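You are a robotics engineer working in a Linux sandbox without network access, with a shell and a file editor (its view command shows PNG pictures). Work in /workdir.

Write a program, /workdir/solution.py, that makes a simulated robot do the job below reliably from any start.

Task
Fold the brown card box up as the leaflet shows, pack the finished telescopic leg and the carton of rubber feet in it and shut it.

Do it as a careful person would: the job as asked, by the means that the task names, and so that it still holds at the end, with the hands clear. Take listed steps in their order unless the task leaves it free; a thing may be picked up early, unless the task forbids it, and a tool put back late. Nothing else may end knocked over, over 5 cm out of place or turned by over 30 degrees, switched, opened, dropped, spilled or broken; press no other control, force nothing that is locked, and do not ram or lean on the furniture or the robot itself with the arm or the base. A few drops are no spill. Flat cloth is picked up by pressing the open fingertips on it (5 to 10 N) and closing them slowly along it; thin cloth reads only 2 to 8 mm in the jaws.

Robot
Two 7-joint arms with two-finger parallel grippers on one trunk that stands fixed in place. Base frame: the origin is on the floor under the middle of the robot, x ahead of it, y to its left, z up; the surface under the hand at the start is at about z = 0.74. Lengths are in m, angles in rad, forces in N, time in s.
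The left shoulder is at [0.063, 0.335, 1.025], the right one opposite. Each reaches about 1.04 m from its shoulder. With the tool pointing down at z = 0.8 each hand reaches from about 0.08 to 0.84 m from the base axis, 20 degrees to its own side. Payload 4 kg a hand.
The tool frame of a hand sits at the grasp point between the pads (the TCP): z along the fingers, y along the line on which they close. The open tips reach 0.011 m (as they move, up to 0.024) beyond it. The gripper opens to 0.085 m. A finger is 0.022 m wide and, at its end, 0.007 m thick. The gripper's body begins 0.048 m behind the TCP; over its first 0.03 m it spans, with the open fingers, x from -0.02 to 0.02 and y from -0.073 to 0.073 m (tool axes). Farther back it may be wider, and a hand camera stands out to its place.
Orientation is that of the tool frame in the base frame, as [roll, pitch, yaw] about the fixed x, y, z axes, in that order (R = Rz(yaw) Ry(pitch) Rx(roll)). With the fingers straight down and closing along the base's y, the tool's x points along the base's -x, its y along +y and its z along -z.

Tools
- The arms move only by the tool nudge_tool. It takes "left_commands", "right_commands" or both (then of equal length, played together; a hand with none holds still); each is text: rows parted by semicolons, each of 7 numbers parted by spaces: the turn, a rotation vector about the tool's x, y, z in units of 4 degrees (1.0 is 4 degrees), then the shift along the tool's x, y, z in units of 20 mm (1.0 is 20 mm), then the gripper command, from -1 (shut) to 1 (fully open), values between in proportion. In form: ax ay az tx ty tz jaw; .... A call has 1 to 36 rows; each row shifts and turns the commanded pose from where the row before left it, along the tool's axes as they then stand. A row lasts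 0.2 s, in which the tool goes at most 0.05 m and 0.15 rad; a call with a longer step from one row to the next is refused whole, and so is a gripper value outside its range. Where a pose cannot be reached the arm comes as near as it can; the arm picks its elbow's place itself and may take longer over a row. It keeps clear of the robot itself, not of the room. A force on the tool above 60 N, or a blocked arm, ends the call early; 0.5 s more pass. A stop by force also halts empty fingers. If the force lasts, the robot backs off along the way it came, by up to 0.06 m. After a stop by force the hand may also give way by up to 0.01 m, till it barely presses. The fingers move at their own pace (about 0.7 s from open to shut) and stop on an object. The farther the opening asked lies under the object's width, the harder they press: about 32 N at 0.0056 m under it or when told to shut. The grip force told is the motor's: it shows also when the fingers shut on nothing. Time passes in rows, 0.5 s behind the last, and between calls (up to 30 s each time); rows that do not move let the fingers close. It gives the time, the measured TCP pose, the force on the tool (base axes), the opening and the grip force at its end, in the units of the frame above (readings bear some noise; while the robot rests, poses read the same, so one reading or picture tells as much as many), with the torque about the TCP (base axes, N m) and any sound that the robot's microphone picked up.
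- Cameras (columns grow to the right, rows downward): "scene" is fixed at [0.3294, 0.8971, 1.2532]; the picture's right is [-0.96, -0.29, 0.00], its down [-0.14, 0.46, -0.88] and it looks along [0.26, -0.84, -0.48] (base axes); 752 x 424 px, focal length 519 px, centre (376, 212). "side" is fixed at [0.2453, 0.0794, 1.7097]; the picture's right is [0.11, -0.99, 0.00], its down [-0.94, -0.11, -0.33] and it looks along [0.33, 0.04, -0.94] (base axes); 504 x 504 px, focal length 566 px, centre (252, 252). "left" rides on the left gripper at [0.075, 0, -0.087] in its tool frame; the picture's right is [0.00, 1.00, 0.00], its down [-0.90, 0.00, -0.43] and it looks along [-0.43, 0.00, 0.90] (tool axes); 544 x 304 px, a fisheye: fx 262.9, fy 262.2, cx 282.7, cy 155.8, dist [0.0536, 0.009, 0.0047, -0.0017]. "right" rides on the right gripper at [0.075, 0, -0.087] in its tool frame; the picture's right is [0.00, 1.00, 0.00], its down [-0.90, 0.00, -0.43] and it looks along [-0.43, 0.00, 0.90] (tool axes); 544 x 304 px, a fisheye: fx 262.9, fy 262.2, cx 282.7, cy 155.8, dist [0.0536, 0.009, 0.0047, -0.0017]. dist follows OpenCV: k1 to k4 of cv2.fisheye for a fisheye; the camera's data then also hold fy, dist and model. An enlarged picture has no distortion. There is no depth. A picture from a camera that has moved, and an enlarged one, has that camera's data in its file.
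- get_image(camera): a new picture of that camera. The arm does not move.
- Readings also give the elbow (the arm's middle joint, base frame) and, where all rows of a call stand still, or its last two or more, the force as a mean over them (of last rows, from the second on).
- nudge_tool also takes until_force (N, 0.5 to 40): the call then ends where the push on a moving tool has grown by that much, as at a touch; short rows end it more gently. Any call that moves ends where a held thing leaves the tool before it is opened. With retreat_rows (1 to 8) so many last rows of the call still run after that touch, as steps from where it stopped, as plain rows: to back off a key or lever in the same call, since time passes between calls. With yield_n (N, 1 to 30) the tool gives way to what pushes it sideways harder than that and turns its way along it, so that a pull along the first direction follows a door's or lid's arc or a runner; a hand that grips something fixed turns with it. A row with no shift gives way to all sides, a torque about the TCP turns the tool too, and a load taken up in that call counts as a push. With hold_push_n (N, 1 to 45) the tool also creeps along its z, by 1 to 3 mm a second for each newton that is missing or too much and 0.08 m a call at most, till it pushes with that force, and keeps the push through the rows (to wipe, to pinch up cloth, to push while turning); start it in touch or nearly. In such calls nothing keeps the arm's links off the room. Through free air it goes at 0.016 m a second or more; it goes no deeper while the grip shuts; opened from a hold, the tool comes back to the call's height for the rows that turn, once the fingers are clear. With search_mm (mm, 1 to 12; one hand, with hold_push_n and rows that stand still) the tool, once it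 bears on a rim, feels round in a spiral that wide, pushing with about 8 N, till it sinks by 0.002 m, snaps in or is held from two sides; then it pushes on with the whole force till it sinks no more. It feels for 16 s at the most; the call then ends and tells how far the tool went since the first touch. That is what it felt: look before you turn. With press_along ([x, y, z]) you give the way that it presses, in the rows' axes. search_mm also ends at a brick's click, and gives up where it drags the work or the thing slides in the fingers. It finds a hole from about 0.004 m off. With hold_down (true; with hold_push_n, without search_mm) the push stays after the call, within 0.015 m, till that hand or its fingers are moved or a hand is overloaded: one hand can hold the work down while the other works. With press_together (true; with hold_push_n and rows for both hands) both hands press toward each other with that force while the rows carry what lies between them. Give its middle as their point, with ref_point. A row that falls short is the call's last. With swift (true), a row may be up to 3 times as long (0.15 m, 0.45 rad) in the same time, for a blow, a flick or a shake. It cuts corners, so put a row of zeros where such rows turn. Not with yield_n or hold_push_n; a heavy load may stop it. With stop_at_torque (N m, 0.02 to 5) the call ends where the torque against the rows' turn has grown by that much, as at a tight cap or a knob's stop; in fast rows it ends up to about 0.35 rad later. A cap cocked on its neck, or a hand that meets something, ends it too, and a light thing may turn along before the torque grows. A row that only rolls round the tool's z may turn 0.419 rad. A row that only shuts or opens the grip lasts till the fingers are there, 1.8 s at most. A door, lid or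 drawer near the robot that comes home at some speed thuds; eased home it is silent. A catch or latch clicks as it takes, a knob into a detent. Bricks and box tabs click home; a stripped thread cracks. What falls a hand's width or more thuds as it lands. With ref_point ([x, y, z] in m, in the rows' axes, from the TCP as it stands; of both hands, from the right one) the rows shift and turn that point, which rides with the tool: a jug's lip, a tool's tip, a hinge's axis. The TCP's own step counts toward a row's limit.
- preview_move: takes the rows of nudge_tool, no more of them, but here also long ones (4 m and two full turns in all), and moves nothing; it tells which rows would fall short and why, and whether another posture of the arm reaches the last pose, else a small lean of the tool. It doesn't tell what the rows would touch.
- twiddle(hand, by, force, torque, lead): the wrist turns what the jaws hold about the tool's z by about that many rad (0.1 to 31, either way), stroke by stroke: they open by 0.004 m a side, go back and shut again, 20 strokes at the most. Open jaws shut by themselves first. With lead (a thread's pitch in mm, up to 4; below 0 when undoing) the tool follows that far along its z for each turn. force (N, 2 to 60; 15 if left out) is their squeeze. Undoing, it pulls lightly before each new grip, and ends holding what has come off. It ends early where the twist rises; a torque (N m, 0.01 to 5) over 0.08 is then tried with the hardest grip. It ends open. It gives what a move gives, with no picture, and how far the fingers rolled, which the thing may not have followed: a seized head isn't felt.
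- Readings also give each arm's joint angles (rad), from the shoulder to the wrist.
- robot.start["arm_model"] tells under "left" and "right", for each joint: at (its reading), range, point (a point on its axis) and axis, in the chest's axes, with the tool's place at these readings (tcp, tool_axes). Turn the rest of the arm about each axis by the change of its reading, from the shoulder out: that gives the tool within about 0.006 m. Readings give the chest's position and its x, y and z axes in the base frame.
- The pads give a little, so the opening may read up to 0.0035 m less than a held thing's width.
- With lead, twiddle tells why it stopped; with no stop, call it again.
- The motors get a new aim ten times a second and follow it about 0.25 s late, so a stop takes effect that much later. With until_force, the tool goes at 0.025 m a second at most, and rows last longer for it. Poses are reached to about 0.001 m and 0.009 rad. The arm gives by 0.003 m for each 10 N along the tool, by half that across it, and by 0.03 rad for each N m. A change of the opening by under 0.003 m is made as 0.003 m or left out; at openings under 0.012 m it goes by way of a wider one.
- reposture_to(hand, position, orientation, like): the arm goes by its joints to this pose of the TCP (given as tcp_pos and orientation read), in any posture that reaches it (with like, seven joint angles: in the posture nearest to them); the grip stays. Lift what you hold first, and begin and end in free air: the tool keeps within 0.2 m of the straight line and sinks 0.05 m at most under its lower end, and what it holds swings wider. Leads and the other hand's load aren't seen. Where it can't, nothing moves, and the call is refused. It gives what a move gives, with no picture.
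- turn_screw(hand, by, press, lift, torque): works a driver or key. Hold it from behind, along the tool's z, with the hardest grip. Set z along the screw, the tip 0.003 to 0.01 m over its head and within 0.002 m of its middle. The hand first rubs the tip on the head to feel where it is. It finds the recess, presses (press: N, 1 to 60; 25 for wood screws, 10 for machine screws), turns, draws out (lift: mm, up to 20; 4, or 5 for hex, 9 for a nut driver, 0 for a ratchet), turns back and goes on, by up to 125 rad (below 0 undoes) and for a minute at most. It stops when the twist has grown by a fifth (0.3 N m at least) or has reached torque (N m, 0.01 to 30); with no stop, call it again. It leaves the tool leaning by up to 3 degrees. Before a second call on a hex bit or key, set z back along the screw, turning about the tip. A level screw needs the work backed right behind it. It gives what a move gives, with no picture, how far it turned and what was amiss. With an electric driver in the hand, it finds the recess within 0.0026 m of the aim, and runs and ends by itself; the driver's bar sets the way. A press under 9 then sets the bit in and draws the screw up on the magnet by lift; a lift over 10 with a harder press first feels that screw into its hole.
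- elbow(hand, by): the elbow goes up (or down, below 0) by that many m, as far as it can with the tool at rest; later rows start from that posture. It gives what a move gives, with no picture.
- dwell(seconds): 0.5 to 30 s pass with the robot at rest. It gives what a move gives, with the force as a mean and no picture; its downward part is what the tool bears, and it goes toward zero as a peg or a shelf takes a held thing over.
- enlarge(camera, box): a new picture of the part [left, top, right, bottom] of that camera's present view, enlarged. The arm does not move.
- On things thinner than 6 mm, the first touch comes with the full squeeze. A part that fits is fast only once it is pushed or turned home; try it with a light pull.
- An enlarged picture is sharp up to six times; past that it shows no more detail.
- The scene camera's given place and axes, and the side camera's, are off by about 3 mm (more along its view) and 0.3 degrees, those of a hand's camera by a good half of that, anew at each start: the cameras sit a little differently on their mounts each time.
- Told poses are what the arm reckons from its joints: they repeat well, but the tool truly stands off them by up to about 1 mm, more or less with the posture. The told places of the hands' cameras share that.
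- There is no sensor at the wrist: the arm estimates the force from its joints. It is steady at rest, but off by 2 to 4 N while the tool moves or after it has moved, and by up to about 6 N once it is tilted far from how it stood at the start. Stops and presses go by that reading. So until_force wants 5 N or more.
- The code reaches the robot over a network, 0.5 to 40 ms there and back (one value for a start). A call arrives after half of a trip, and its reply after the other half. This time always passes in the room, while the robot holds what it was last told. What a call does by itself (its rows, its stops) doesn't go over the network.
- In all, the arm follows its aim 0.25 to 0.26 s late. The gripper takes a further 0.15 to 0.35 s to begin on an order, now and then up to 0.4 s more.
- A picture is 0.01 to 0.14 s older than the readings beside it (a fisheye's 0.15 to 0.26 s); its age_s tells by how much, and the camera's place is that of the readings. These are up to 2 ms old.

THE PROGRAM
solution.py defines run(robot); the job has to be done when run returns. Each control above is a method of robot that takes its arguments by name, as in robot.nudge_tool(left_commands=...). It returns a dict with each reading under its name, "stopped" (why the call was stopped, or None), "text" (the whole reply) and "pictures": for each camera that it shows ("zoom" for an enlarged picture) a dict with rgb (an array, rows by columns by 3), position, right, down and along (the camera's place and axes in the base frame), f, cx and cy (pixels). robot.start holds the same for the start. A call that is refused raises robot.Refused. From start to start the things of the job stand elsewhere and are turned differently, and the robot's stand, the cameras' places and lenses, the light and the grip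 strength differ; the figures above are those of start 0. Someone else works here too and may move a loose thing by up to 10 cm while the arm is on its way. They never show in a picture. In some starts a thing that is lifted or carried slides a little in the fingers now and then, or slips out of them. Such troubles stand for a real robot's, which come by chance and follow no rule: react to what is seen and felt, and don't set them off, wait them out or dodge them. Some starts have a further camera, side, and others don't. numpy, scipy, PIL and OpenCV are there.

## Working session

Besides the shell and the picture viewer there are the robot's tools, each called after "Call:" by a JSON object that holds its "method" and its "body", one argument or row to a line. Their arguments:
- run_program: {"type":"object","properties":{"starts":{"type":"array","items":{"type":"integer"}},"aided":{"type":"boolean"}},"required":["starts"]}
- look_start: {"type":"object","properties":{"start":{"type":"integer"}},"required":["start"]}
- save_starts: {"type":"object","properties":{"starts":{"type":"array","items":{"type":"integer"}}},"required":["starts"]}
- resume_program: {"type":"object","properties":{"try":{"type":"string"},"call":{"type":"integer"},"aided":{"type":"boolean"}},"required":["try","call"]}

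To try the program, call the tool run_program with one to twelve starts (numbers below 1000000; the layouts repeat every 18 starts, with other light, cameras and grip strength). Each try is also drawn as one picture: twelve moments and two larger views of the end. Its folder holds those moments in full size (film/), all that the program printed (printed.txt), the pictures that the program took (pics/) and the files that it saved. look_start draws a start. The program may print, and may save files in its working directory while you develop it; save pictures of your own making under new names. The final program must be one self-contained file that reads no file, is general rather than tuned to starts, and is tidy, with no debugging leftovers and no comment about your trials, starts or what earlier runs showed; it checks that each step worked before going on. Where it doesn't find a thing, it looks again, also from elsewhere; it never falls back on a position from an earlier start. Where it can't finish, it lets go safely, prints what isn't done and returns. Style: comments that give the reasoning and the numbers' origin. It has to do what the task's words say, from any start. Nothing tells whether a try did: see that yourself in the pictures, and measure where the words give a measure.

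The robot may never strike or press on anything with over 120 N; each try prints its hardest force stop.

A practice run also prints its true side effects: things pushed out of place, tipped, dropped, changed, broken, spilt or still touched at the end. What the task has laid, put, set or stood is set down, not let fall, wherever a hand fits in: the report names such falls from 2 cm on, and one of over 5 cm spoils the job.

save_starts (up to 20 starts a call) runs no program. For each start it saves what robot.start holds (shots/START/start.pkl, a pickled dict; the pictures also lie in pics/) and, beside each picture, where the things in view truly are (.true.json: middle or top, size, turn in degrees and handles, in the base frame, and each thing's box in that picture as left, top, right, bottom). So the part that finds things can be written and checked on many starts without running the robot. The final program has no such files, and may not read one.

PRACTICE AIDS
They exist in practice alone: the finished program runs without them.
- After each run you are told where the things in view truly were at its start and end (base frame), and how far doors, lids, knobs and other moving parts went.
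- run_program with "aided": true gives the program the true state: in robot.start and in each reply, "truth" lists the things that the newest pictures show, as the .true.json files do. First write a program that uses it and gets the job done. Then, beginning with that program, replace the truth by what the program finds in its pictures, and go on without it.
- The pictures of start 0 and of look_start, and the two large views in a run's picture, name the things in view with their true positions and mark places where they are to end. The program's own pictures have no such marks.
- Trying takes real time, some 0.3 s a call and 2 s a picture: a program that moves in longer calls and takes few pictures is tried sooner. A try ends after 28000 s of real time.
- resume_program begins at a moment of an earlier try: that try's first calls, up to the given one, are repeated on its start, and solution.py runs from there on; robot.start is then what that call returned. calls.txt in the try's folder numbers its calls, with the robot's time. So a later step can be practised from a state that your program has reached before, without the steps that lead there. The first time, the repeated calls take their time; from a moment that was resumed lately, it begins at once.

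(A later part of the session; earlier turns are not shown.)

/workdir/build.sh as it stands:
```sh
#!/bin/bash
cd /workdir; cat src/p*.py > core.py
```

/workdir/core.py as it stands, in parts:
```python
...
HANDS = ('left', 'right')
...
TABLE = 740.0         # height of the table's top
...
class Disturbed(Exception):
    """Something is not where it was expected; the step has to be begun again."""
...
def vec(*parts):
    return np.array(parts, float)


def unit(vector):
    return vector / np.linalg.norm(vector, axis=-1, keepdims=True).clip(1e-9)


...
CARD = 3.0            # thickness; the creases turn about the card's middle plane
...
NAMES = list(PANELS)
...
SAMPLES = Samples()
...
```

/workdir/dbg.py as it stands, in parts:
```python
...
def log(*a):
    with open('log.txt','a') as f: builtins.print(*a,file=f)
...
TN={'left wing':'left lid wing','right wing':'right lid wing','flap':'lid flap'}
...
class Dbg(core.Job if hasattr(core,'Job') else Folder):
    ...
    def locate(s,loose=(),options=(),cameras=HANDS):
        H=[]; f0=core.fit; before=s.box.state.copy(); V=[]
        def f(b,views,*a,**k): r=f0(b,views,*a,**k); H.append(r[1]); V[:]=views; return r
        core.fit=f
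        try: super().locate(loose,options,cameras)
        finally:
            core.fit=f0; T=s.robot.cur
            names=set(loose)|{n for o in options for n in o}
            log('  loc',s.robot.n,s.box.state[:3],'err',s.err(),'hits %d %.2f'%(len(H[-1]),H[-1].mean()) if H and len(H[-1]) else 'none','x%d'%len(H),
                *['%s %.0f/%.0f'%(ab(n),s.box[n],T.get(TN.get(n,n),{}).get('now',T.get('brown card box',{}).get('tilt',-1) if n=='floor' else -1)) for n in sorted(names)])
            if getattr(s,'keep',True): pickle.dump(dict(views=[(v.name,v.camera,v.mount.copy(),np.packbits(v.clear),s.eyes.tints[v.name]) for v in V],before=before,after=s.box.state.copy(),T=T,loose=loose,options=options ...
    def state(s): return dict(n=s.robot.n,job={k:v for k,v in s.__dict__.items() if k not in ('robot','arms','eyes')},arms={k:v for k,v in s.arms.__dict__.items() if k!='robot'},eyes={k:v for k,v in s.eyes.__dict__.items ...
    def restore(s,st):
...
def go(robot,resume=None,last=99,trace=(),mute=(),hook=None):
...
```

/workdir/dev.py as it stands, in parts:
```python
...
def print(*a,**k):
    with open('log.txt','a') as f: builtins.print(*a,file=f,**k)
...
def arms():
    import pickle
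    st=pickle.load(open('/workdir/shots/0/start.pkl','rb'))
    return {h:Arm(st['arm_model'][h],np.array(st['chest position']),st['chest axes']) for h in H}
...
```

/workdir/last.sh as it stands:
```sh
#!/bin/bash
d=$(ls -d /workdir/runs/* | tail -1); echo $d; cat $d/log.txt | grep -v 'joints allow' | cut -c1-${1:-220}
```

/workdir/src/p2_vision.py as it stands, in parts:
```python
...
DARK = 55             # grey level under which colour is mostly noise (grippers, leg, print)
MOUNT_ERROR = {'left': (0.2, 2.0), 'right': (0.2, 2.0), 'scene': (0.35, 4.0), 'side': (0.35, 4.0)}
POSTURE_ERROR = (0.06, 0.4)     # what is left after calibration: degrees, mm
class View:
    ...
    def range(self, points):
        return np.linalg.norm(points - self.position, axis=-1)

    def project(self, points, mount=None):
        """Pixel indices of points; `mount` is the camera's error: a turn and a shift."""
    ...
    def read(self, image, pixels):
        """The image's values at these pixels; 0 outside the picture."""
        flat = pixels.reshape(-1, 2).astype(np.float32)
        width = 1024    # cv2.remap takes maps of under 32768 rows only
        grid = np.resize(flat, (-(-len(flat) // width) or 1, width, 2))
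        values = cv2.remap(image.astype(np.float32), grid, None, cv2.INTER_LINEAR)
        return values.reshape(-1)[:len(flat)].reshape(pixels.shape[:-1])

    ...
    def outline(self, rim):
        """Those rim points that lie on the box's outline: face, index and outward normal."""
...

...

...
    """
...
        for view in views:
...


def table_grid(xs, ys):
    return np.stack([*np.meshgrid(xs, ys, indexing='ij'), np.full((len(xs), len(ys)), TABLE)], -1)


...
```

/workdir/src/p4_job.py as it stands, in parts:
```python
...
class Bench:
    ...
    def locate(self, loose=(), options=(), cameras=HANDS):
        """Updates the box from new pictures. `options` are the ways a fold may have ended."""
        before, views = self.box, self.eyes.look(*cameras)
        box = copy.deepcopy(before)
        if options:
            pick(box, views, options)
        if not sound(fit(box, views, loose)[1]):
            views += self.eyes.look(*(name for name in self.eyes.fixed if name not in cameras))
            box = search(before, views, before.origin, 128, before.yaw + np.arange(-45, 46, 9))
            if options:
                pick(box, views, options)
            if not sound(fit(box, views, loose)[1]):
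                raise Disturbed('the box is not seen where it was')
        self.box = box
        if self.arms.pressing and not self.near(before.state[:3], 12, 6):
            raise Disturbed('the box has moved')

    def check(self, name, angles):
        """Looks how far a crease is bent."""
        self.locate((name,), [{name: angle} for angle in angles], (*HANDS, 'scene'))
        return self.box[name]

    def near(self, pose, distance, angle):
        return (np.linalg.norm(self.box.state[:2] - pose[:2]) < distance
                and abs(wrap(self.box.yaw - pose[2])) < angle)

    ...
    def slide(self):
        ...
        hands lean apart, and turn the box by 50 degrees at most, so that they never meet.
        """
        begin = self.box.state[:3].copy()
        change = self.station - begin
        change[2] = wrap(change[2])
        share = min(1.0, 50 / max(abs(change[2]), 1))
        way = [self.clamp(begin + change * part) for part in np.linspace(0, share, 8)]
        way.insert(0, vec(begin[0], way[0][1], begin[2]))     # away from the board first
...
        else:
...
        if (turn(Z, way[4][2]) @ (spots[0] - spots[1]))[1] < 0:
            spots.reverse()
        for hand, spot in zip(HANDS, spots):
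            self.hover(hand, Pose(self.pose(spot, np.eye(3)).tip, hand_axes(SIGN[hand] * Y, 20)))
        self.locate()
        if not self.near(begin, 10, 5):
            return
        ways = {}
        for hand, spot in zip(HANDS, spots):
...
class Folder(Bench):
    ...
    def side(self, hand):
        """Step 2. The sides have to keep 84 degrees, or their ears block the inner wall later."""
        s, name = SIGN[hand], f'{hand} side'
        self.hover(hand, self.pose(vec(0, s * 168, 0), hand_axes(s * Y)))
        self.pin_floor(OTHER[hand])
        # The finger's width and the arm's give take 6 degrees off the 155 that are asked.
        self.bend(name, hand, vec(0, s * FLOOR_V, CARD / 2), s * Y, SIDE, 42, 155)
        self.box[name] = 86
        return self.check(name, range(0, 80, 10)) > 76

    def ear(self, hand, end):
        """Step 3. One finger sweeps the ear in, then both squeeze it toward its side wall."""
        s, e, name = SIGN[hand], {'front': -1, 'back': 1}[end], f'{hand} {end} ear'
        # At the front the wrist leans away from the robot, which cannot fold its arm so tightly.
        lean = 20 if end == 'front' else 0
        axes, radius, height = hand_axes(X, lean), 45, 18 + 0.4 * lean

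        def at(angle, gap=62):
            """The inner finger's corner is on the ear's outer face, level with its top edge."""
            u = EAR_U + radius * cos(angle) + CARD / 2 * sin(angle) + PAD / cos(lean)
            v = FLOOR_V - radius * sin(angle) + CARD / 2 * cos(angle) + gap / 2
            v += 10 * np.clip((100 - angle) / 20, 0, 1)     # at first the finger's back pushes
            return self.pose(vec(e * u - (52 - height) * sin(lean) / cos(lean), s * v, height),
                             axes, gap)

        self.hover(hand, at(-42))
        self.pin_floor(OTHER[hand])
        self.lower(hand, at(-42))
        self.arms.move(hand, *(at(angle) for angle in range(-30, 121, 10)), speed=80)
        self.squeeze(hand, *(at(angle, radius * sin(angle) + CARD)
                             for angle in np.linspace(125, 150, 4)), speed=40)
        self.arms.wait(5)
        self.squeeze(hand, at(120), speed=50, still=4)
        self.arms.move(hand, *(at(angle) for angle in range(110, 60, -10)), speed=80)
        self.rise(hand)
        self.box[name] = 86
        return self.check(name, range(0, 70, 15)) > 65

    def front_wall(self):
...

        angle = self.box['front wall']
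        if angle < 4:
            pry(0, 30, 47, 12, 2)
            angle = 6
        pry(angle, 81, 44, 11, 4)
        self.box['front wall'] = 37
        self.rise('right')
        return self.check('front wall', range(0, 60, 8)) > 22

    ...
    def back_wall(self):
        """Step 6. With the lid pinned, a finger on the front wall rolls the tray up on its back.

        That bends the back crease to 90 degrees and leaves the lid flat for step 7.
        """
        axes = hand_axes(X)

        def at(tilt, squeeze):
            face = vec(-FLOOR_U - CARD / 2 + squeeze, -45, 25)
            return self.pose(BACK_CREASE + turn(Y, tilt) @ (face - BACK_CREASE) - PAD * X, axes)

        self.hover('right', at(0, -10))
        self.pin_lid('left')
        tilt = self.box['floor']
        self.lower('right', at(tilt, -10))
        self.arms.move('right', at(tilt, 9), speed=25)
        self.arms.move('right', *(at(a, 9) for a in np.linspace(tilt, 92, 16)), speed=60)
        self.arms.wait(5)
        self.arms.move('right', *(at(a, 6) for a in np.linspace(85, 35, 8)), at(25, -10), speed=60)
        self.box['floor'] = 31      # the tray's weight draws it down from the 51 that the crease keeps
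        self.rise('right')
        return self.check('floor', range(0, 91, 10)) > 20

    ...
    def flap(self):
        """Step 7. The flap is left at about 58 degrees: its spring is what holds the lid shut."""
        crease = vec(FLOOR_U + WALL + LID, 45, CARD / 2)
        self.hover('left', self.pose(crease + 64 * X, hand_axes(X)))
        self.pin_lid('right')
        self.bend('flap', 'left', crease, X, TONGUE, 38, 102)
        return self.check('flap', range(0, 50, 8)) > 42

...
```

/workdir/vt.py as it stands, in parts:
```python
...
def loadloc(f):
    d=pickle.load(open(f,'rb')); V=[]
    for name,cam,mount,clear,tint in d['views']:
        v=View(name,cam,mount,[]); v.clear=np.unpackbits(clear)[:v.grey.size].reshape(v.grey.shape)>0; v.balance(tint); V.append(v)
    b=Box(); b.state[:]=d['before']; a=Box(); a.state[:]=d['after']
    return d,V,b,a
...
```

Call:
{"method": "resume_program", "body": {
  "try": "042_start8",
  "call": 14,
  "aided": true
}}

```text
start 8: the program ran to its end; ended at 86 s after 34 calls; force stops 0; side effects: none; picture: runs/043_start8/film.png
truly, at the start (base frame, m): brown card box middle [0.463, 0.151, 0.741], turned -81.0 degrees; finished telescopic leg middle [0.431, -0.073, 0.76], turned 3.0 degrees; brown card box inside top [0.465, 0.151, 0.743], turned -81.0 degrees; carton of rubber feet middle [0.43, -0.136, 0.76], turned 3.0 degrees; brown card box left back ear middle [0.535, 0.287, 0.741], turned to 0.0 degrees (shut 90.0, open 0.0); brown card box left side middle [0.444, 0.273, 0.741], turned to 0.0 degrees (shut 90.0, open 0.0); order board middle [0.439, -0.105, 0.752], turned -87.0 degrees; brown card box left lid wing middle [0.628, 0.289, 0.741], turned to 0.0 degrees (shut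 90.0, open 0.0); brown card box left front ear middle [0.353, 0.258, 0.741], turned to -0.0 degrees (shut 90.0, open 0.0); brown card box back wall middle [0.555, 0.165, 0.741], turned to -0.0 degrees (shut 90.0, open 0.0); brown card box right side middle [0.482, 0.029, 0.741], turned to 0.0 degrees (shut 90.0, open 0.0); brown card box lid middle [0.642, 0.179, 0.741], turned to -0.0 degrees (shut 90.0, open 0.0); brown card box right back ear middle [0.573, 0.043, 0.741], turned to 0.0 degrees (shut 90.0, open 0.0); brown card box right front ear middle [0.39, 0.015, 0.741], turned to -0.0 degrees (shut 90.0, open 0.0); brown card box front wall middle [0.371, 0.137, 0.741], turned to -0.0 degrees (shut 90.0, open 0.0); brown card box lid flap middle [0.724, 0.191, 0.741], turned to 0.0 degrees (shut 90.0, open 0.0)
truly, at the end (base frame, m): brown card box middle [0.473, 0.179, 0.742], turned -86.0 degrees; finished telescopic leg middle [0.431, -0.073, 0.76], turned 3.0 degrees; brown card box inside top [0.474, 0.179, 0.743], turned -86.0 degrees; carton of rubber feet middle [0.43, -0.136, 0.76], turned 3.0 degrees; brown card box left lid wing middle [0.65, 0.301, 0.742], turned to 0.2 degrees (shut 90.0, open 0.0); brown card box lid middle [0.654, 0.19, 0.741], turned to 0.0 degrees (shut 90.0, open 0.0); brown card box back wall middle [0.566, 0.184, 0.742], turned to -0.0 degrees (shut 90.0, open 0.0); brown card box front wall middle [0.38, 0.173, 0.741], turned to 0.0 degrees (shut 90.0, open 0.0); brown card box left back ear middle [0.558, 0.307, 0.742], turned to 0.1 degrees (shut 90.0, open 0.0); brown card box right side middle [0.48, 0.056, 0.742], turned to 0.1 degrees (shut 90.0, open 0.0); brown card box right front ear middle [0.388, 0.05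, 0.742], turned to 0.0 degrees (shut 90.0, open 0.0); brown card box wall top middle [0.35, 0.171, 0.742], turned to -0.0 degrees (shut 90.0, open 0.0); brown card box lid flap middle [0.737, 0.195, 0.742], turned to 0.2 degrees (shut 90.0, open 0.0); brown card box inner wall middle [0.321, 0.169, 0.741], turned to -0.0 degrees (shut 90.0, open 0.0); brown card box right back ear middle [0.573, 0.062, 0.742], turned to 0.0 degrees (shut 90.0, open 0.0); brown card box left side middle [0.465, 0.302, 0.742], turned to 0.0 degrees (shut 90.0, open 0.0)
truly, parts that move: brown card box left back ear turns from 90 (shut) to 0 (open) degrees: 0 at the start, 0 to 0.1 on the way, 0.1 at the end; brown card box left side turns from 90 (shut) to 0 (open) degrees: 0 at the start, 0 to 0 on the way, 0 at the end; brown card box left lid wing turns from 90 (shut) to 0 (open) degrees: 0 at the start, 0 to 0.2 on the way, 0.2 at the end; brown card box left front ear turns from 90 (shut) to 0 (open) degrees: -0 at the start, -0 to -0 on the way, -0 at the end; brown card box back wall turns from 90 (shut) to 0 (open) degrees: -0 at the start, -0 to -0 on the way, -0 at the end; brown card box right side turns from 90 (shut) to 0 (open) degrees: 0 at the start, 0 to 0.1 on the way, 0.1 at the end; brown card box lid turns from 90 (shut) to 0 (open) degrees: -0 at the start, -0 to -0 on the way, 0 at the end; brown card box right back ear turns from 90 (shut) to 0 (open) degrees: 0 at the start, 0 to 0 on the way, 0 at the end
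```

```bash
cd /workdir && ./last.sh
```

```text
/workdir/runs/043_start8
  . 15 L(149 49 90)F(-0 1 -0)w0 R(-19 -230 230)F(0 -1 -0)w0 box -0 0 1 0 
  . 16 L(149 49 90)F(0 0 1)w0 R(-15 -45 90)F(-0 0 -1)w0 box -0 0 1 0 
  loc 19 [462.2 150.4   8.8] err [-0.9 -0.4 -0. ] hits 247 1.00 x1
  . 20 L(149 49 90)F(-1 -1 -0)w0 R(-14 -45 91)F(-0 0 -1)w0 box 1 0 1 0 
  . 21 L(150 49 13)F(-0 -0 -1)w0 R(-14 -45 91)F(-0 0 -0)w0 box 1 0 1 0 
  . 22 L(150 50 7)F(-1 0 1)w0 R(-14 -45 91)F(-0 0 -1)w0 box 1 0 2 0 
  . 23 L(150 50 7)F(-1 -0 0)w0 R(-15 -45 90)F(-1 0 -1)w0 box 1 0 2 0 
  . 24 L(150 50 7)F(-1 0 0)w0 R(-15 -46 13)F(-2 1 -2)w0 box 1 0 2 0 
  . 25 L(150 50 7)F(-1 -0 0)w0 R(-15 -46 7)F(-1 0 -0)w0 box 1 0 1 0 
  . 26 L(151 49 6)F(-4 1 11)w0 R(-14 -45 6)F(-5 -3 9)w0 box 1 0 1 0 
  . 27 L(169 62 6)F(-5 -2 8)w0 R(-5 -6 6)F(-2 -4 8)w0 box 14 24 1 0 
  . 28 L(150 51 90)F(0 0 -0)w0 R(-15 -45 90)F(-1 1 -2)w0 box 2 -14 2 0 
  loc 31 [471.  176.    4.3] err [-0.7 -0.2 -0.1] hits 229 1.00 x1
  . 32 L(150 50 90)F(-1 0 1)w0 R(-18 -29 90)F(-0 1 -1)w0 box 1 -0 2 0 
  . 33 L(150 51 90)F(-1 0 0)w0 R(-15 -44 90)F(-1 1 -1)w0 box 1 -0 2 0 
  loc 36 [470.9 176.1   4.3] err [-0.7 -0.  -0.1] hits 239 1.00 x1
  . 37 L(151 50 90)F(-1 0 0)w0 R(-14 -44 89)F(-1 1 -1)w0 box 1 -0 2 0 
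  . 38 L(150 51 13)F(-1 -0 0)w0 R(-14 -44 89)F(-1 1 -1)w0 box 1 -0 2 0 
  . 39 L(150 51 7)F(-2 0 1)w0 R(-14 -44 89)F(-1 1 -1)w0 box 1 -0 2 0 
  . 40 L(150 51 7)F(-1 0 0)w0 R(-15 -45 91)F(-1 1 -1)w0 box 1 -0 2 0 
  . 41 L(150 51 7)F(-1 0 0)w0 R(-15 -46 13)F(-1 1 -0)w0 box 1 -0 2 0 
  . 42 L(150 51 7)F(-1 -0 0)w0 R(-15 -46 6)F(-1 1 0)w0 box 1 -0 1 0 
  . 43 L(151 51 6)F(-5 2 10)w0 R(-15 -45 6)F(-2 0 9)w0 box 1 1 1 0 
  . 44 L(153 51 6)F(-7 1 10)w0 R(-15 -32 6)F(0 -3 8)w0 box 2 3 1 0 
  . 45 L(150 51 90)F(-2 -0 -1)w0 R(-16 -46 91)F(-1 0 -1)w0 box 3 -11 2 0 
  loc 48 [472.2 178.2   3.6] err [-0.6 -0.4 -0.1] hits 228 1.00 x1
== end call 48 real=25
```

```bash
cd /workdir
python3 - <<'E'
import re
p='src/p2_vision.py'; s=open(p).read()
s=s.replace('''def table_grid(xs, ys):''','''def gauge(box, views, name, angles):
    """For each angle of a crease, how sharply the upper edge of its panel shows there.

    That edge mostly lies against card, so it is no part of the outline. But the two faces of a
    fold are lit differently and the flutes are dark, which gives a step in the log of the light.
    """
    box = copy.deepcopy(box)
    index, rim = SAMPLES.between_corners, box.rim().mean(axis=0)
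    box[name] += 10
    index = index[np.linalg.norm(box.rim().mean(axis=0) - rim, axis=1)[index] > 3]
    index = index[rim[index, 2] - TABLE > 0.8 * (rim[index, 2].max() - TABLE)]
    contrasts = []
    for box[name] in angles:
        rim, steps = box.rim().mean(axis=0), []
        for view in views:
            pixels = view.project(rim)
            normal = unit(pixels[index + 1] - pixels[index - 1])[:, ::-1] * (1, -1)
            reach = 1.5 + CARD / 2 * view.camera['f'] / view.range(rim[index])
            line = pixels[index] + np.linspace(-1, 1, 7)[:, None, None] * reach[:, None] * normal
            light = np.log([view.read(view.rgb[..., k], line) + 10 for k in (0, 2)])
            seen = view.read(view.clear, line).min(axis=0) > 0.9
            steps.append(np.ptp(light, axis=1).max(axis=0)[seen])
        contrasts.append(max((np.median(s) for s in steps if len(s) >= len(index) / 3), default=0))
    return np.array(contrasts)


def table_grid(xs, ys):''')
open(p,'w').write(s)
p='src/p4_job.py'; s=open(p).read()
s=s.replace('''        spots = [vec(150, 50, CARD), vec(-15, -45, CARD)]
''','''        # Friction acts at a panel's corners, so small panels far apart turn the box most easily.
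        if max(self.box['left side'], self.box['right side']) < 2:
            spots = [vec(93, 123, CARD), vec(-93, -123, CARD)]      # two ears
        elif self.box['floor'] < 2:
            spots = [vec(190, 112, CARD), vec(-15, -45, CARD)]      # a wing and the floor
        else:
            spots = [vec(185, 42, CARD), vec(185, -42, CARD)]       # only the lid lies flat
''')
open(p,'w').write(s)
E
./build.sh; python3 - <<'E'
from vt import *
import glob,time
for f in ['loc056','loc080','loc093','loc132']:
    d,V,b,a=loadloc(f'runs/042_start8/{f}.pkl'); a['right side']=86
    A=np.arange(0,121,5)
    t=time.time()
    for v in V: print(f,v.name,d['T']['right side']['now'],(100*gauge(a,[v],'right side',A)).astype(int))
    print(time.time()-t)
E
```

```text
loc056 left 0.1 [ 3  3  5 16  0  0  0  0  0  0  0  0  0  0  0  0  0  0  0  0  0  0  0  0  0]
loc056 right 0.1 [61 62  5  2  1  1  1  2  2  1 48 51  2  2  2  2  3 10  9  6 10  8 14  7  5]
0.08854532241821289
loc080 left 85.7 [ 2  3 10 10  0  0  0  0  0  0  0  0  0  0  0  0  0  0  0  0  0  0  0  0  0]
loc080 right 85.7 [ 3  3  3  4  6 10  9  7  9 10 12 32 40 17 10 11 31 38  5  3  2  2  2  1  2]
loc080 scene 85.7 [0 0 0 0 0 0 0 0 0 0 0 0 0 0 0 0 0 0 0 0 0 0 0 0 0]
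0.13016796112060547
loc093 left 87.9 [3 2 9 8 0 0 0 0 0 0 0 0 0 0 0 0 0 0 0 0 0 0 0 0 0]
loc093 right 87.9 [ 3  3  3  4  5  9  9  7  9  9 12 26 50 12  8 10  9 49 14  3  2  2  2  2  2]
loc093 scene 87.9 [0 0 0 0 0 0 0 0 0 0 0 0 0 0 0 0 0 0 0 0 0 0 0 0 0]
0.1396188735961914
loc132 left 89.7 [3 3 6 6 0 0 0 0 0 0 0 0 0 0 0 0 0 0 0 0 0 0 0 0 0]
loc132 right 89.7 [ 3  4  4  4  5  8 10  9  9 10 12 29 41 26  8  8  9 19 17  2  2  2  2  2  2]
loc132 scene 89.7 [0 0 0 0 0 0 0 0 0 0 0 0 0 0 0 0 0 0 0 0 0 0 0 0 0]
0.12865495681762695
```

```bash
cd /workdir && python3 - <<'E'
p='src/p2_vision.py'; s=open(p).read()
a=s.index('def gauge('); b=s.index('def table_grid(')
s=s[:a]+'''def gauge(box, views, crease, panel, angles):
    """For each angle of a crease, how sharply the upper edge of a panel shows there.

    That edge mostly lies against card, so it is no part of the outline. But the two faces of a
    fold are lit differently and the flutes are dark, which gives a step in the log of the light.
    """
    box = copy.deepcopy(box)
    index = SAMPLES.between_corners
    index = index[SAMPLES.rim_panel[index] == NAMES.index(panel)]
    heights = box.rim()[:, index, 2].mean(axis=0) - TABLE
    index = index[heights > 0.9 * heights.max()]
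    contrasts = []
    for angle in angles:
        box[crease] = angle
        rim, steps = box.rim().mean(axis=0), []
        for view in views:
            pixels = view.project(rim)
            normal = unit(pixels[index + 1] - pixels[index - 1])[:, ::-1] * (1, -1)
            reach = 1.5 + CARD / 2 * view.camera['f'] / view.range(rim[index])
            line = pixels[index] + np.linspace(-1, 1, 7)[:, None, None] * reach[:, None] * normal
            light = np.log([view.read(view.rgb[..., k], line) + 10 for k in (0, 2)])
            seen = view.read(view.clear, line).min(axis=0) > 0.9
            steps.append(np.ptp(light, axis=1).max(axis=0)[seen])
        contrasts.append(max((np.median(s) for s in steps if len(s) >= len(index) / 3), default=0))
    return np.array(contrasts)


'''+s[b:]
s=s.replace('''MOUNT_ERROR =''','''SHARP = 0.2           # step in the log of the light at an edge; plain card shows under 0.1
MOUNT_ERROR =''',1)
open(p,'w').write(s)
p='src/p4_job.py'; s=open(p).read()
s=s.replace('''            raise Disturbed('the box has moved')
''','''            raise Disturbed('the box has moved')
        return views
''')
a=s.index('    def check('); b=s.index('    def near(')
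s=s[:a]+'''    def check(self, crease, least, panel=None):
        """Whether a crease has kept at least this angle. The model gets the angle that is seen."""
        expected, short = self.box[crease], np.arange(0, least, 2.0)
        views = self.locate((), [{crease: angle} for angle in short[::4]], (*HANDS, 'scene'))
        if self.box[crease] < least:
            return False
        for angles in (np.arange(least, expected + 15, 2.0), short):
            contrasts = gauge(self.box, views, crease, panel or crease, angles)
            self.box[crease] = angles[contrasts.argmax()]
            if contrasts.max() > SHARP:
                break
        return self.box[crease] >= least

'''+s[b:]
s=s.replace('''        self.box[name] = 86
        return self.check(name, range(0, 80, 10)) > 76

    def ear''','''        self.box[name] = 86
        for end in ('front', 'back'):
            self.box[f'{hand} {end} ear'] = -12     # bent back against the flat walls on the way
        return self.check(name, 80)

    def ear''')
s=s.replace("self.check(name, range(0, 70, 15)) > 65","self.check(name, 70)")
s=s.replace("self.check('front wall', range(0, 60, 8)) > 22","self.check('front wall', 24, 'inner wall')")
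s=s.replace("self.check('floor', range(0, 91, 10)) > 20","self.check('floor', 20, 'wall top')")
s=s.replace("self.check(name, range(0, 80, 10)) > 76","self.check(name, 78)")
s=s.replace("self.check('flap', range(0, 50, 8)) > 42","self.check('flap', 44)")
open(p,'w').write(s)
p='dbg.py'; s=open(p).read()
s=s.replace("        try: super().locate(loose,options,cameras)","        try: s.V=super().locate(loose,options,cameras); return s.V")
s=s.replace("    def state(s):","""    def true(s,n):
        T=s.robot.cur
        return T.get('brown card box',{}).get('tilt',-1) if n=='floor' else T.get(TN.get(n,n),{}).get('now',-1)
    def check(s,crease,least,panel=None):
        ex=s.box[crease]; r=super().check(crease,least,panel); V=s.V; got=s.box[crease]; t=s.true(crease)
        s.box[crease]=ex; A=np.arange(ex-24,ex+15,3); g=core.gauge(s.box,V,crease,panel or crease,A); s.box[crease]=got
        log('  CHECK',crease,r,'got %.0f true %.0f'%(got,t),'from %.0f:'%A[0],*(100*g).astype(int))
        if LENIENT and not r and t>=least: log('  FALSE ALARM'); s.box[crease]=t; return True
        return r
    def state(s):""")
s=s.replace("if k not in ('robot','arms','eyes')}","if k not in ('robot','arms','eyes','V')}")
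s=s.replace("TN={","LENIENT=True\nTN={")
open(p,'w').write(s)
E
./build.sh; cat > solution.py <<'E'
import sys; sys.path.insert(0,'/workdir')
from dbg import go
def run(robot): go(robot,resume=('042_start8',0))
E
```

```text
(no output)
```

Call:
{"method": "resume_program", "body": {
  "try": "042_start8",
  "call": 14,
  "aided": true
}}

```text
start 8: the program ran to its end; ended at 681 s after 411 calls; force stops 0; side effects: spares box is still touched; spares box inner is still touched; picture: runs/044_start8/film.png
truly, at the start (base frame, m): brown card box middle [0.463, 0.151, 0.741], turned -81.0 degrees; finished telescopic leg middle [0.431, -0.073, 0.76], turned 3.0 degrees; brown card box inside top [0.465, 0.151, 0.743], turned -81.0 degrees; carton of rubber feet middle [0.43, -0.136, 0.76], turned 3.0 degrees; brown card box left back ear middle [0.535, 0.287, 0.741], turned to 0.0 degrees (shut 90.0, open 0.0); brown card box left side middle [0.444, 0.273, 0.741], turned to 0.0 degrees (shut 90.0, open 0.0); order board middle [0.439, -0.105, 0.752], turned -87.0 degrees; brown card box left lid wing middle [0.628, 0.289, 0.741], turned to 0.0 degrees (shut 90.0, open 0.0); brown card box left front ear middle [0.353, 0.258, 0.741], turned to -0.0 degrees (shut 90.0, open 0.0); brown card box back wall middle [0.555, 0.165, 0.741], turned to -0.0 degrees (shut 90.0, open 0.0); brown card box right side middle [0.482, 0.029, 0.741], turned to 0.0 degrees (shut 90.0, open 0.0); brown card box lid middle [0.642, 0.179, 0.741], turned to -0.0 degrees (shut 90.0, open 0.0); brown card box right back ear middle [0.573, 0.043, 0.741], turned to 0.0 degrees (shut 90.0, open 0.0); brown card box right front ear middle [0.39, 0.015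, 0.741], turned to -0.0 degrees (shut 90.0, open 0.0); brown card box front wall middle [0.371, 0.137, 0.741], turned to -0.0 degrees (shut 90.0, open 0.0); brown card box lid flap middle [0.724, 0.191, 0.741], turned to 0.0 degrees (shut 90.0, open 0.0)
truly, at the end (base frame, m): brown card box middle [0.475, 0.192, 0.741], turned -95.0 degrees; finished telescopic leg middle [0.431, -0.073, 0.76], turned 3.0 degrees; brown card box inside top [0.476, 0.192, 0.743], turned -95.0 degrees; carton of rubber feet middle [0.43, -0.136, 0.76], turned 3.0 degrees; brown card box wall top middle [0.373, 0.201, 0.784], turned to 58.9 degrees (shut 90.0, open 0.0); brown card box inner wall middle [0.4, 0.199, 0.793], turned to 60.1 degrees (shut 90.0, open 0.0); brown card box back wall middle [0.567, 0.184, 0.741], turned to 0.2 degrees (shut 90.0, open 0.0); brown card box front wall middle [0.39, 0.199, 0.761], turned to 47.4 degrees (shut 90.0, open 0.0); brown card box left back ear middle [0.545, 0.254, 0.769], turned to 87.3 degrees (shut 90.0, open 0.0); brown card box right back ear middle [0.533, 0.119, 0.769], turned to 87.8 degrees (shut 90.0, open 0.0); brown card box left front ear middle [0.415, 0.265, 0.769], turned to 86.0 degrees (shut 90.0, open 0.0); brown card box right front ear middle [0.404, 0.13, 0.769], turned to 87.2 degrees (shut 90.0, open 0.0); brown card box left side middle [0.483, 0.289, 0.768], turned to 88.4 degrees (shut 90.0, open 0.0); brown card box right side middle [0.466, 0.095, 0.768], turned to 88.1 degrees (shut 90.0, open 0.0); brown card box lid middle [0.655, 0.176, 0.742], turned to -0.1 degrees (shut 90.0, open 0.0); brown card box left lid wing middle [0.668, 0.287, 0.742], turned to -0.0 degrees (shut 90.0, open 0.0)
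truly, parts that move: brown card box left back ear turns from 90 (shut) to 0 (open) degrees: 0 at the start, -40.3 to 149.5 on the way, 87.3 at the end; brown card box left side turns from 90 (shut) to 0 (open) degrees: 0 at the start, 0 to 149.9 on the way, 88.4 at the end; brown card box left lid wing turns from 90 (shut) to 0 (open) degrees: 0 at the start, -0.2 to 0 on the way, -0 at the end; brown card box left front ear turns from 90 (shut) to 0 (open) degrees: -0 at the start, -40.4 to 148.9 on the way, 86 at the end; brown card box back wall turns from 90 (shut) to 0 (open) degrees: -0 at the start, -0 to 0.3 on the way, 0.2 at the end; brown card box right side turns from 90 (shut) to 0 (open) degrees: 0 at the start, 0 to 146.9 on the way, 88.1 at the end; brown card box lid turns from 90 (shut) to 0 (open) degrees: -0 at the start, -0.3 to -0 on the way, -0.1 at the end; brown card box right back ear turns from 90 (shut) to 0 (open) degrees: 0 at the start, -27.9 to 150.1 on the way, 87.8 at the end
```

```bash
cd /workdir && ./last.sh
```

```text
/workdir/runs/044_start8
== step 0 right side up call 14 t=39 real=0
  loc 19 [462.3 150.7   8.8] err [-0.7 -0.2 -0.1] hits 285 1.00 x1
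  loc 31 [469.8 183.4   1.6] err [-0.6 -0.4  0. ] hits 261 0.99 x1
  loc 39 [469.6 183.4   1.7] err [-0.8 -0.4  0.2] hits 145 0.99 x1
  loc 63 [471.2 184.1   1.9] err [-0.4 -0.3 -0.2] hits 274 0.98 x1 rs 86/86
  CHECK right side True got 84 true 86 from 62: 40 23 18 13 7 5 36 61 51 29 2 3 3
  done 63 L(0 46 6)F(-5 2 26)w0 R(-2 -126 90)F(1 -1 -1)w0 box 1 -0 1 0 rbe=-12 rfe=-12 rs=86
== step 1 left side up call 63 t=116 real=60
  loc 73 [472.4 184.9   1.9] err [-0.2 -0.9 -0.1] hits 149 0.96 x1
  loc 97 [473.9 187.    1.8] err [-0.1  0.4 -0.1] hits 327 0.97 x1 ls 73/87
  CHECK left side False got 73 true 87 from 62: 33 23 9 5 6 8 19 27 30 30 25 15 8
  FALSE ALARM
  done 97 L(-1 123 90)F(2 1 -1)w0 R(-0 -47 6)F(-5 -3 24)w0 box 0 0 1 0 lbe=-18 lfe=-18 ls=87 rbe=-12 rfe=-12 rs=86
== step 2 left front ear in call 97 t=170 real=101
  STOP 103 stopped in row 1 (left hand): the held thing left the tool; the commanded pose is now the measured one
  loc 116 [495.3 190.8  -9.2] err [ 0.9 -0.   0.2] hits 351 0.99 x6 lfe 86/55
PRINT left front ear in: the box has moved
  loc 130 [488.9 187.9 350.8] err [-0.5 -0.2  0.1] hits 229 0.93 x1
  loc 143 [476.3 192.1 355.6] err [-0.3  0.1  0. ] hits 248 0.92 x1
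  loc 151 [478.7 193.2 355.7] err [1.1 0.1 0.1] hits 96 0.99 x1
  loc 166 [479.7 194.2 355.6] err [ 0.9 -0.1  0.1] hits 266 0.97 x1 lfe 86/88
  CHECK left front ear True got 90 true 88 from 62: 22 9 11 14 25 32 37 51 57 67 44 41 29
  done 166 L(-102 95 90)F(-1 -1 0)w62 R(-1 -45 6)F(-6 -4 24)w0 box -1 -0 1 0 lbe=-18 lfe=88 ls=86 rbe=-12 rfe=-12 rs=85
== step 3 left back ear in call 166 t=276 real=194
  loc 182 [480.3 195.2 355.5] err [ 0.9  0.3 -0.1] hits 283 0.96 x1 lbe 86/88
  CHECK left back ear True got 84 true 88 from 62: 5 5 7 6 10 20 26 36 40 39 37 25 17
  done 182 L(91 96 90)F(-1 1 -1)w62 R(-1 -46 6)F(-5 -3 24)w0 box -1 -0 1 0 lbe=88 lfe=88 ls=86 rbe=-12 rfe=-12 rs=85
== step 4 right back ear in call 182 t=302 real=217
  loc 192 [479.3 194.2 355.6] err [ 0.1 -0.2  0.1] hits 141 1.00 x1
  loc 207 [480.4 193.9 355.6] err [ 0.9 -0.4  0.2] hits 318 0.95 x1 rbe 86/88
  CHECK right back ear True got 90 true 88 from 62: 9 11 9 15 23 32 31 37 37 39 38 29 20
  done 207 L(1 48 6)F(-6 -0 25)w0 R(90 -96 89)F(-0 -1 -1)w62 box -0 0 1 0 lbe=88 lfe=87 ls=86 rbe=88 rfe=-12 rs=84
== step 5 right front ear in call 207 t=343 real=249
  loc 223 [480.9 194.3 355.8] err [0.5 0.1 0.2] hits 292 0.96 x1 rfe 86/88
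  CHECK right front ear True got 90 true 88 from 62: 31 26 18 22 38 45 44 73 86 88 68 61 41
  done 223 L(2 48 6)F(-5 -0 25)w0 R(-102 -96 89)F(0 -1 -1)w62 box -1 -0 1 0 lbe=88 lfe=87 ls=86 rbe=88 rfe=88 rs=84
== step 6 front wall up call 223 t=369 real=272
  loc 233 [479.8 193.6 355.7] err [-0.6 -0.4  0.2] hits 89 0.98 x1
  loc 259 [483.1 193.8 354.4] err [-0.7 -0.8  0. ] hits 260 0.96 x1 fw 6/5
  CHECK front wall False got 6 true 5 from 13: 13 8 7 11 15 12 12 11 12 10 6 8 11
PRINT front wall up: not yet as it should be
  loc 275 [483.8 194.5 354. ] err [-1.1 -0.6  0. ] hits 254 0.95 x1 fw 37/36
  CHECK front wall True got 36 true 36 from 13: 19 4 7 9 14 15 18 23 36 11 6 15 21
  done 275 L(-42 10 6)F(-2 4 38)w0 R(-97 -118 100)F(0 -1 0)w0 box 1 1 1 0 fw=36 lbe=88 lfe=87 ls=86 rbe=88 rfe=88 rs=84
== step 7 inner wall rolled over call 275 t=451 real=336
  loc 285 [484.9 194.3 354. ] err [ 0.4 -0.7  0.2] hits 130 0.98 x1
  STOP 299 stopped in row 1 (right hand): the held thing left the tool; the commanded pose is now the measured one
  TEXT 311 right hand out of reach, approached as far as the arm can: row 3 (row 3: the arm would meet the other arm; short by 0.016 m and 0.0 rad)
PRINT inner wall rolled over: a pose is out of reach
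  loc 326 [485.5 193.5 353.9] err [-1.  -0.6  0.1] hits 249 0.95 x1
  loc 341 [467.2 193.8 355.2] err [-1.8 -0.1 -0. ] hits 632 0.91 x5
  loc 349 [469.9 193.2 355.3] err [ 0.7 -0.6  0.1] hits 161 0.91 x1
PRINT inner wall rolled over: something is in the way
  loc 369 [471.  192.7 355.3] err [ 0.7 -0.6 -0.2] hits 170 0.92 x1
  STOP 379 stopped in row 3 (right hand): the held thing left the tool; the commanded pose is now the measured one
  TEXT 385 right hand out of reach, approached as far as the arm can: row 3 (row 3: the arm would meet the other arm; short by 0.006 m and 0.0 rad)
PRINT inner wall rolled over: a pose is out of reach
  loc 403 [473.8 192.  355.1] err [ 0.9 -0.5 -0.2] hits 159 0.89 x1
PRINT inner wall rolled over: something is in the way
  loc 423 [474.6 191.6 355.1] err [ 0.6 -0.6 -0.2] hits 171 0.90 x1
PRINT inner wall rolled over: something is in the way
Traceback (most recent call last):
  File "/workdir/dbg.py", line 90, in go
    j.do(*step); j.show('  done')
    ~~~~^^^^^^^
  File "/workdir/core.py", line 1299, in do
    self.persist(name, attempt, upright=station[2] != 0)
    ~~~~~~~~~~~~^^^^^^^^^^^^^^^^^^^^^^^^^^^^^^^^^^^^^^^^
  File "/workdir/core.py", line 971, in persist
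    raise Failed(name)
core.Failed: inner wall rolled over

crash 425 L(42 0 6)F(-8 1 30)w0 R(-106 1 45)F(-1 0 -1)w46 box 0 0 1 0 fw=47 iw=60 lbe=87 lfe=86 ls=88 rbe=88 rfe=87 rs=88 wt=59
```

```bash
cd /workdir
cat > solution.py <<'E'
import sys; sys.path.insert(0,'/workdir')
from dbg import go
import core
def hook(j):
    mv=j.arms.move
    def move(hand,*way,**o):
        if len(way)>10:
            for k in range(0,len(way),2): mv(hand,*way[k:k+2],**o)
        else: return mv(hand,*way,**o)
    j.arms.move=move
    def chk(*a): return True
    j.check=chk
def run(robot): go(robot,resume=('044_start8',2),last=2,trace=(2,),hook=hook,mute=('right','back'))
E
grep -n "def rollover" -A32 steps.py | head -70; grep -n "def " steps.py
```

```text
5:    def see(s,pic=False):
13:    def ang(s,n): return s.truth[n]['now']
14:    def W(s,u,v,z): return s.frame[0]+s.frame[1]@np.array([u,v,z])/1000
15:    def T(s,p,R,gap=0):
18:    def tipat(s,h):
20:    def mv(s,h,way,**k): return s.go(**{h:way},**k)
21:    def rel(s,h,d,**k): return s.mv(h,(s.cmd[h][0]+s.frame[1]@np.array(d)/1000,None),**k)
22:    def wait(s,t): s.take(s.r.dwell(seconds=t))
23:    def hold(s,h,u,v,R,n=25):
27:    def up(s,h,z=110):
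30:def holdR(sg): return tool(rax(X,-20*sg)@-Z,sg*Y)
31:def c(a): return np.cos(np.radians(a))
32:def sn(a): return np.sin(np.radians(a))
33:def pry(g,h,R,hinge,out,L,a0,angles,press=7,half=11):
47:def side(g,sg):
56:def ear(g,sg,e,phi=150):
58:    def P(a,gap):
69:def edgepry(g,h,R,hinge,rad,push,r,a0,angles,press):
80:def rollpose(g,th,rho,r,tau,gap,v=0):
86:def front(g):
101:def setframe(g,x,y,a):
103:def seelid(g,pic=False):
108:def fold(g,h,R,hinge,out,L,peak,r=38):
118:def rockdown(g,x=0.43,y=0.21,a3=35):
126:def brace(g):
131:def close(g):
133:    def fork(b,l,r,tau,d=(0,0,0)):
142:    def F(l,f,r,d=(0,0,0)):
```

Call:
{"method": "resume_program", "body": {
  "try": "044_start8",
  "call": 83,
  "aided": true
}}

```text
start 8: the program ran to its end; ended at 145 s after 0 calls; force stops 0; side effects: spares box is still touched; picture: runs/045_start8/film.png
truly, at the start (base frame, m): brown card box middle [0.463, 0.151, 0.741], turned -81.0 degrees; finished telescopic leg middle [0.431, -0.073, 0.76], turned 3.0 degrees; brown card box inside top [0.465, 0.151, 0.743], turned -81.0 degrees; carton of rubber feet middle [0.43, -0.136, 0.76], turned 3.0 degrees; brown card box left back ear middle [0.535, 0.287, 0.741], turned to 0.0 degrees (shut 90.0, open 0.0); brown card box left side middle [0.444, 0.273, 0.741], turned to 0.0 degrees (shut 90.0, open 0.0); order board middle [0.439, -0.105, 0.752], turned -87.0 degrees; brown card box left lid wing middle [0.628, 0.289, 0.741], turned to 0.0 degrees (shut 90.0, open 0.0); brown card box left front ear middle [0.353, 0.258, 0.741], turned to -0.0 degrees (shut 90.0, open 0.0); brown card box back wall middle [0.555, 0.165, 0.741], turned to -0.0 degrees (shut 90.0, open 0.0); brown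 card box right side middle [0.482, 0.029, 0.741], turned to 0.0 degrees (shut 90.0, open 0.0); brown card box lid middle [0.642, 0.179, 0.741], turned to -0.0 degrees (shut 90.0, open 0.0); brown card box right back ear middle [0.573, 0.043, 0.741], turned to 0.0 degrees (shut 90.0, open 0.0); brown card box right front ear middle [0.39, 0.015, 0.741], turned to -0.0 degrees (shut 90.0, open 0.0); brown card box front wall middle [0.371, 0.137, 0.741], turned to -0.0 degrees (shut 90.0, open 0.0); brown card box lid flap middle [0.724, 0.191, 0.741], turned to 0.0 degrees (shut 90.0, open 0.0)
truly, at the end (base frame, m): brown card box middle [0.473, 0.186, 0.741], turned -88.0 degrees; finished telescopic leg middle [0.431, -0.073, 0.76], turned 3.0 degrees; brown card box inside top [0.475, 0.186, 0.743], turned -88.0 degrees; carton of rubber feet middle [0.43, -0.136, 0.76], turned 3.0 degrees; brown card box right side middle [0.477, 0.088, 0.768], turned to 85.6 degrees (shut 90.0, open 0.0); brown card box right front ear middle [0.385, 0.078, 0.767], turned to -12.3 degrees (shut 90.0, open 0.0); brown card box right back ear middle [0.569, 0.085, 0.767], turned to -12.3 degrees (shut 90.0, open 0.0); brown card box front wall middle [0.38, 0.183, 0.742], turned to 0.0 degrees (shut 90.0, open 0.0); brown card box back wall middle [0.567, 0.189, 0.741], turned to 0.1 degrees (shut 90.0, open 0.0); brown card box left side middle [0.469, 0.309, 0.744], turned to 5.2 degrees (shut 90.0, open 0.0); brown card box wall top middle [0.35, 0.182, 0.742], turned to -0.0 degrees (shut 90.0, open 0.0); brown card box left front ear middle [0.377, 0.306, 0.744], turned to 0.1 degrees (shut 90.0, open 0.0); brown card box left back ear middle [0.562, 0.312, 0.744], turned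 to 0.1 degrees (shut 90.0, open 0.0); brown card box inner wall middle [0.321, 0.181, 0.742], turned to -0.0 degrees (shut 90.0, open 0.0); brown card box lid middle [0.654, 0.192, 0.742], turned to -0.0 degrees (shut 90.0, open 0.0); brown card box right lid wing middle [0.661, 0.081, 0.742], turned to 0.0 degrees (shut 90.0, open 0.0)
truly, parts that move: brown card box left back ear turns from 90 (shut) to 0 (open) degrees: 0 at the start, 0 to 0.1 on the way, 0.1 at the end; brown card box left side turns from 90 (shut) to 0 (open) degrees: 0 at the start, 0 to 23.5 on the way, 5.2 at the end; brown card box left lid wing turns from 90 (shut) to 0 (open) degrees: 0 at the start, 0 to 0 on the way, 0 at the end; brown card box left front ear turns from 90 (shut) to 0 (open) degrees: -0 at the start, -0 to 0.1 on the way, 0.1 at the end; brown card box back wall turns from 90 (shut) to 0 (open) degrees: -0 at the start, -0 to 0.1 on the way, 0.1 at the end; brown card box right side turns from 90 (shut) to 0 (open) degrees: 0 at the start, 0 to 146.9 on the way, 85.6 at the end; brown card box lid turns from 90 (shut) to 0 (open) degrees: -0 at the start, -0.1 to -0 on the way, -0 at the end; brown card box right back ear turns from 90 (shut) to 0 (open) degrees: 0 at the start, -27.9 to 0.1 on the way, -12.3 at the end
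```

Call:
{"method": "resume_program", "body": {
  "try": "044_start8",
  "call": 97,
  "aided": true
}}

```text
start 8: the program ran to its end; ended at 170 s after 0 calls; force stops 0; side effects: spares box is still touched; picture: runs/046_start8/film.png
truly, at the start (base frame, m): brown card box middle [0.463, 0.151, 0.741], turned -81.0 degrees; finished telescopic leg middle [0.431, -0.073, 0.76], turned 3.0 degrees; brown card box inside top [0.465, 0.151, 0.743], turned -81.0 degrees; carton of rubber feet middle [0.43, -0.136, 0.76], turned 3.0 degrees; brown card box left back ear middle [0.535, 0.287, 0.741], turned to 0.0 degrees (shut 90.0, open 0.0); brown card box left side middle [0.444, 0.273, 0.741], turned to 0.0 degrees (shut 90.0, open 0.0); order board middle [0.439, -0.105, 0.752], turned -87.0 degrees; brown card box left lid wing middle [0.628, 0.289, 0.741], turned to 0.0 degrees (shut 90.0, open 0.0); brown card box left front ear middle [0.353, 0.258, 0.741], turned to -0.0 degrees (shut 90.0, open 0.0); brown card box back wall middle [0.555, 0.165, 0.741], turned to -0.0 degrees (shut 90.0, open 0.0); brown card box right side middle [0.482, 0.029, 0.741], turned to 0.0 degrees (shut 90.0, open 0.0); brown card box lid middle [0.642, 0.179, 0.741], turned to -0.0 degrees (shut 90.0, open 0.0); brown card box right back ear middle [0.573, 0.043, 0.741], turned to 0.0 degrees (shut 90.0, open 0.0); brown card box right front ear middle [0.39, 0.015, 0.741], turned to -0.0 degrees (shut 90.0, open 0.0); brown card box front wall middle [0.371, 0.137, 0.741], turned to -0.0 degrees (shut 90.0, open 0.0); brown card box lid flap middle [0.724, 0.191, 0.741], turned to 0.0 degrees (shut 90.0, open 0.0)
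truly, at the end (base frame, m): brown card box middle [0.474, 0.187, 0.741], turned -88.0 degrees; finished telescopic leg middle [0.431, -0.073, 0.76], turned 3.0 degrees; brown card box inside top [0.476, 0.187, 0.743], turned -88.0 degrees; carton of rubber feet middle [0.43, -0.136, 0.76], turned 3.0 degrees; brown card box right side middle [0.477, 0.088, 0.768], turned to 85.6 degrees (shut 90.0, open 0.0); brown card box left side middle [0.471, 0.284, 0.768], turned to 87.1 degrees (shut 90.0, open 0.0); brown card box right front ear middle [0.386, 0.079, 0.767], turned to -12.3 degrees (shut 90.0, open 0.0); brown card box right back ear middle [0.569, 0.085, 0.767], turned to -12.3 degrees (shut 90.0, open 0.0); brown card box front wall middle [0.381, 0.183, 0.742], turned to 0.0 degrees (shut 90.0, open 0.0); brown card box back wall middle [0.567, 0.19, 0.741], turned to 0.1 degrees (shut 90.0, open 0.0); brown card box left front ear middle [0.379, 0.29, 0.768], turned to -17.9 degrees (shut 90.0, open 0.0); brown card box left back ear middle [0.561, 0.296, 0.767], turned to -17.8 degrees (shut 90.0, open 0.0); brown card box wall top middle [0.351, 0.182, 0.742], turned to -0.0 degrees (shut 90.0, open 0.0); brown card box inner wall middle [0.322, 0.181, 0.742], turned to -0.0 degrees (shut 90.0, open 0.0); brown card box lid middle [0.655, 0.193, 0.742], turned to -0.1 degrees (shut 90.0, open 0.0); brown card box right lid wing middle [0.662, 0.081, 0.742], turned to 0.0 degrees (shut 90.0, open 0.0)
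truly, parts that move: brown card box left back ear turns from 90 (shut) to 0 (open) degrees: 0 at the start, -40.3 to 0.1 on the way, -17.8 at the end; brown card box left side turns from 90 (shut) to 0 (open) degrees: 0 at the start, 0 to 149.9 on the way, 87.1 at the end; brown card box left lid wing turns from 90 (shut) to 0 (open) degrees: 0 at the start, 0 to 0 on the way, 0 at the end; brown card box left front ear turns from 90 (shut) to 0 (open) degrees: -0 at the start, -40.4 to 0.1 on the way, -17.9 at the end; brown card box back wall turns from 90 (shut) to 0 (open) degrees: -0 at the start, -0 to 0.1 on the way, 0.1 at the end; brown card box right side turns from 90 (shut) to 0 (open) degrees: 0 at the start, 0 to 85.6 on the way, 85.6 at the end; brown card box lid turns from 90 (shut) to 0 (open) degrees: -0 at the start, -0.1 to -0 on the way, -0.1 at the end; brown card box right back ear turns from 90 (shut) to 0 (open) degrees: 0 at the start, -12.3 to 0 on the way, -12.3 at the end
```

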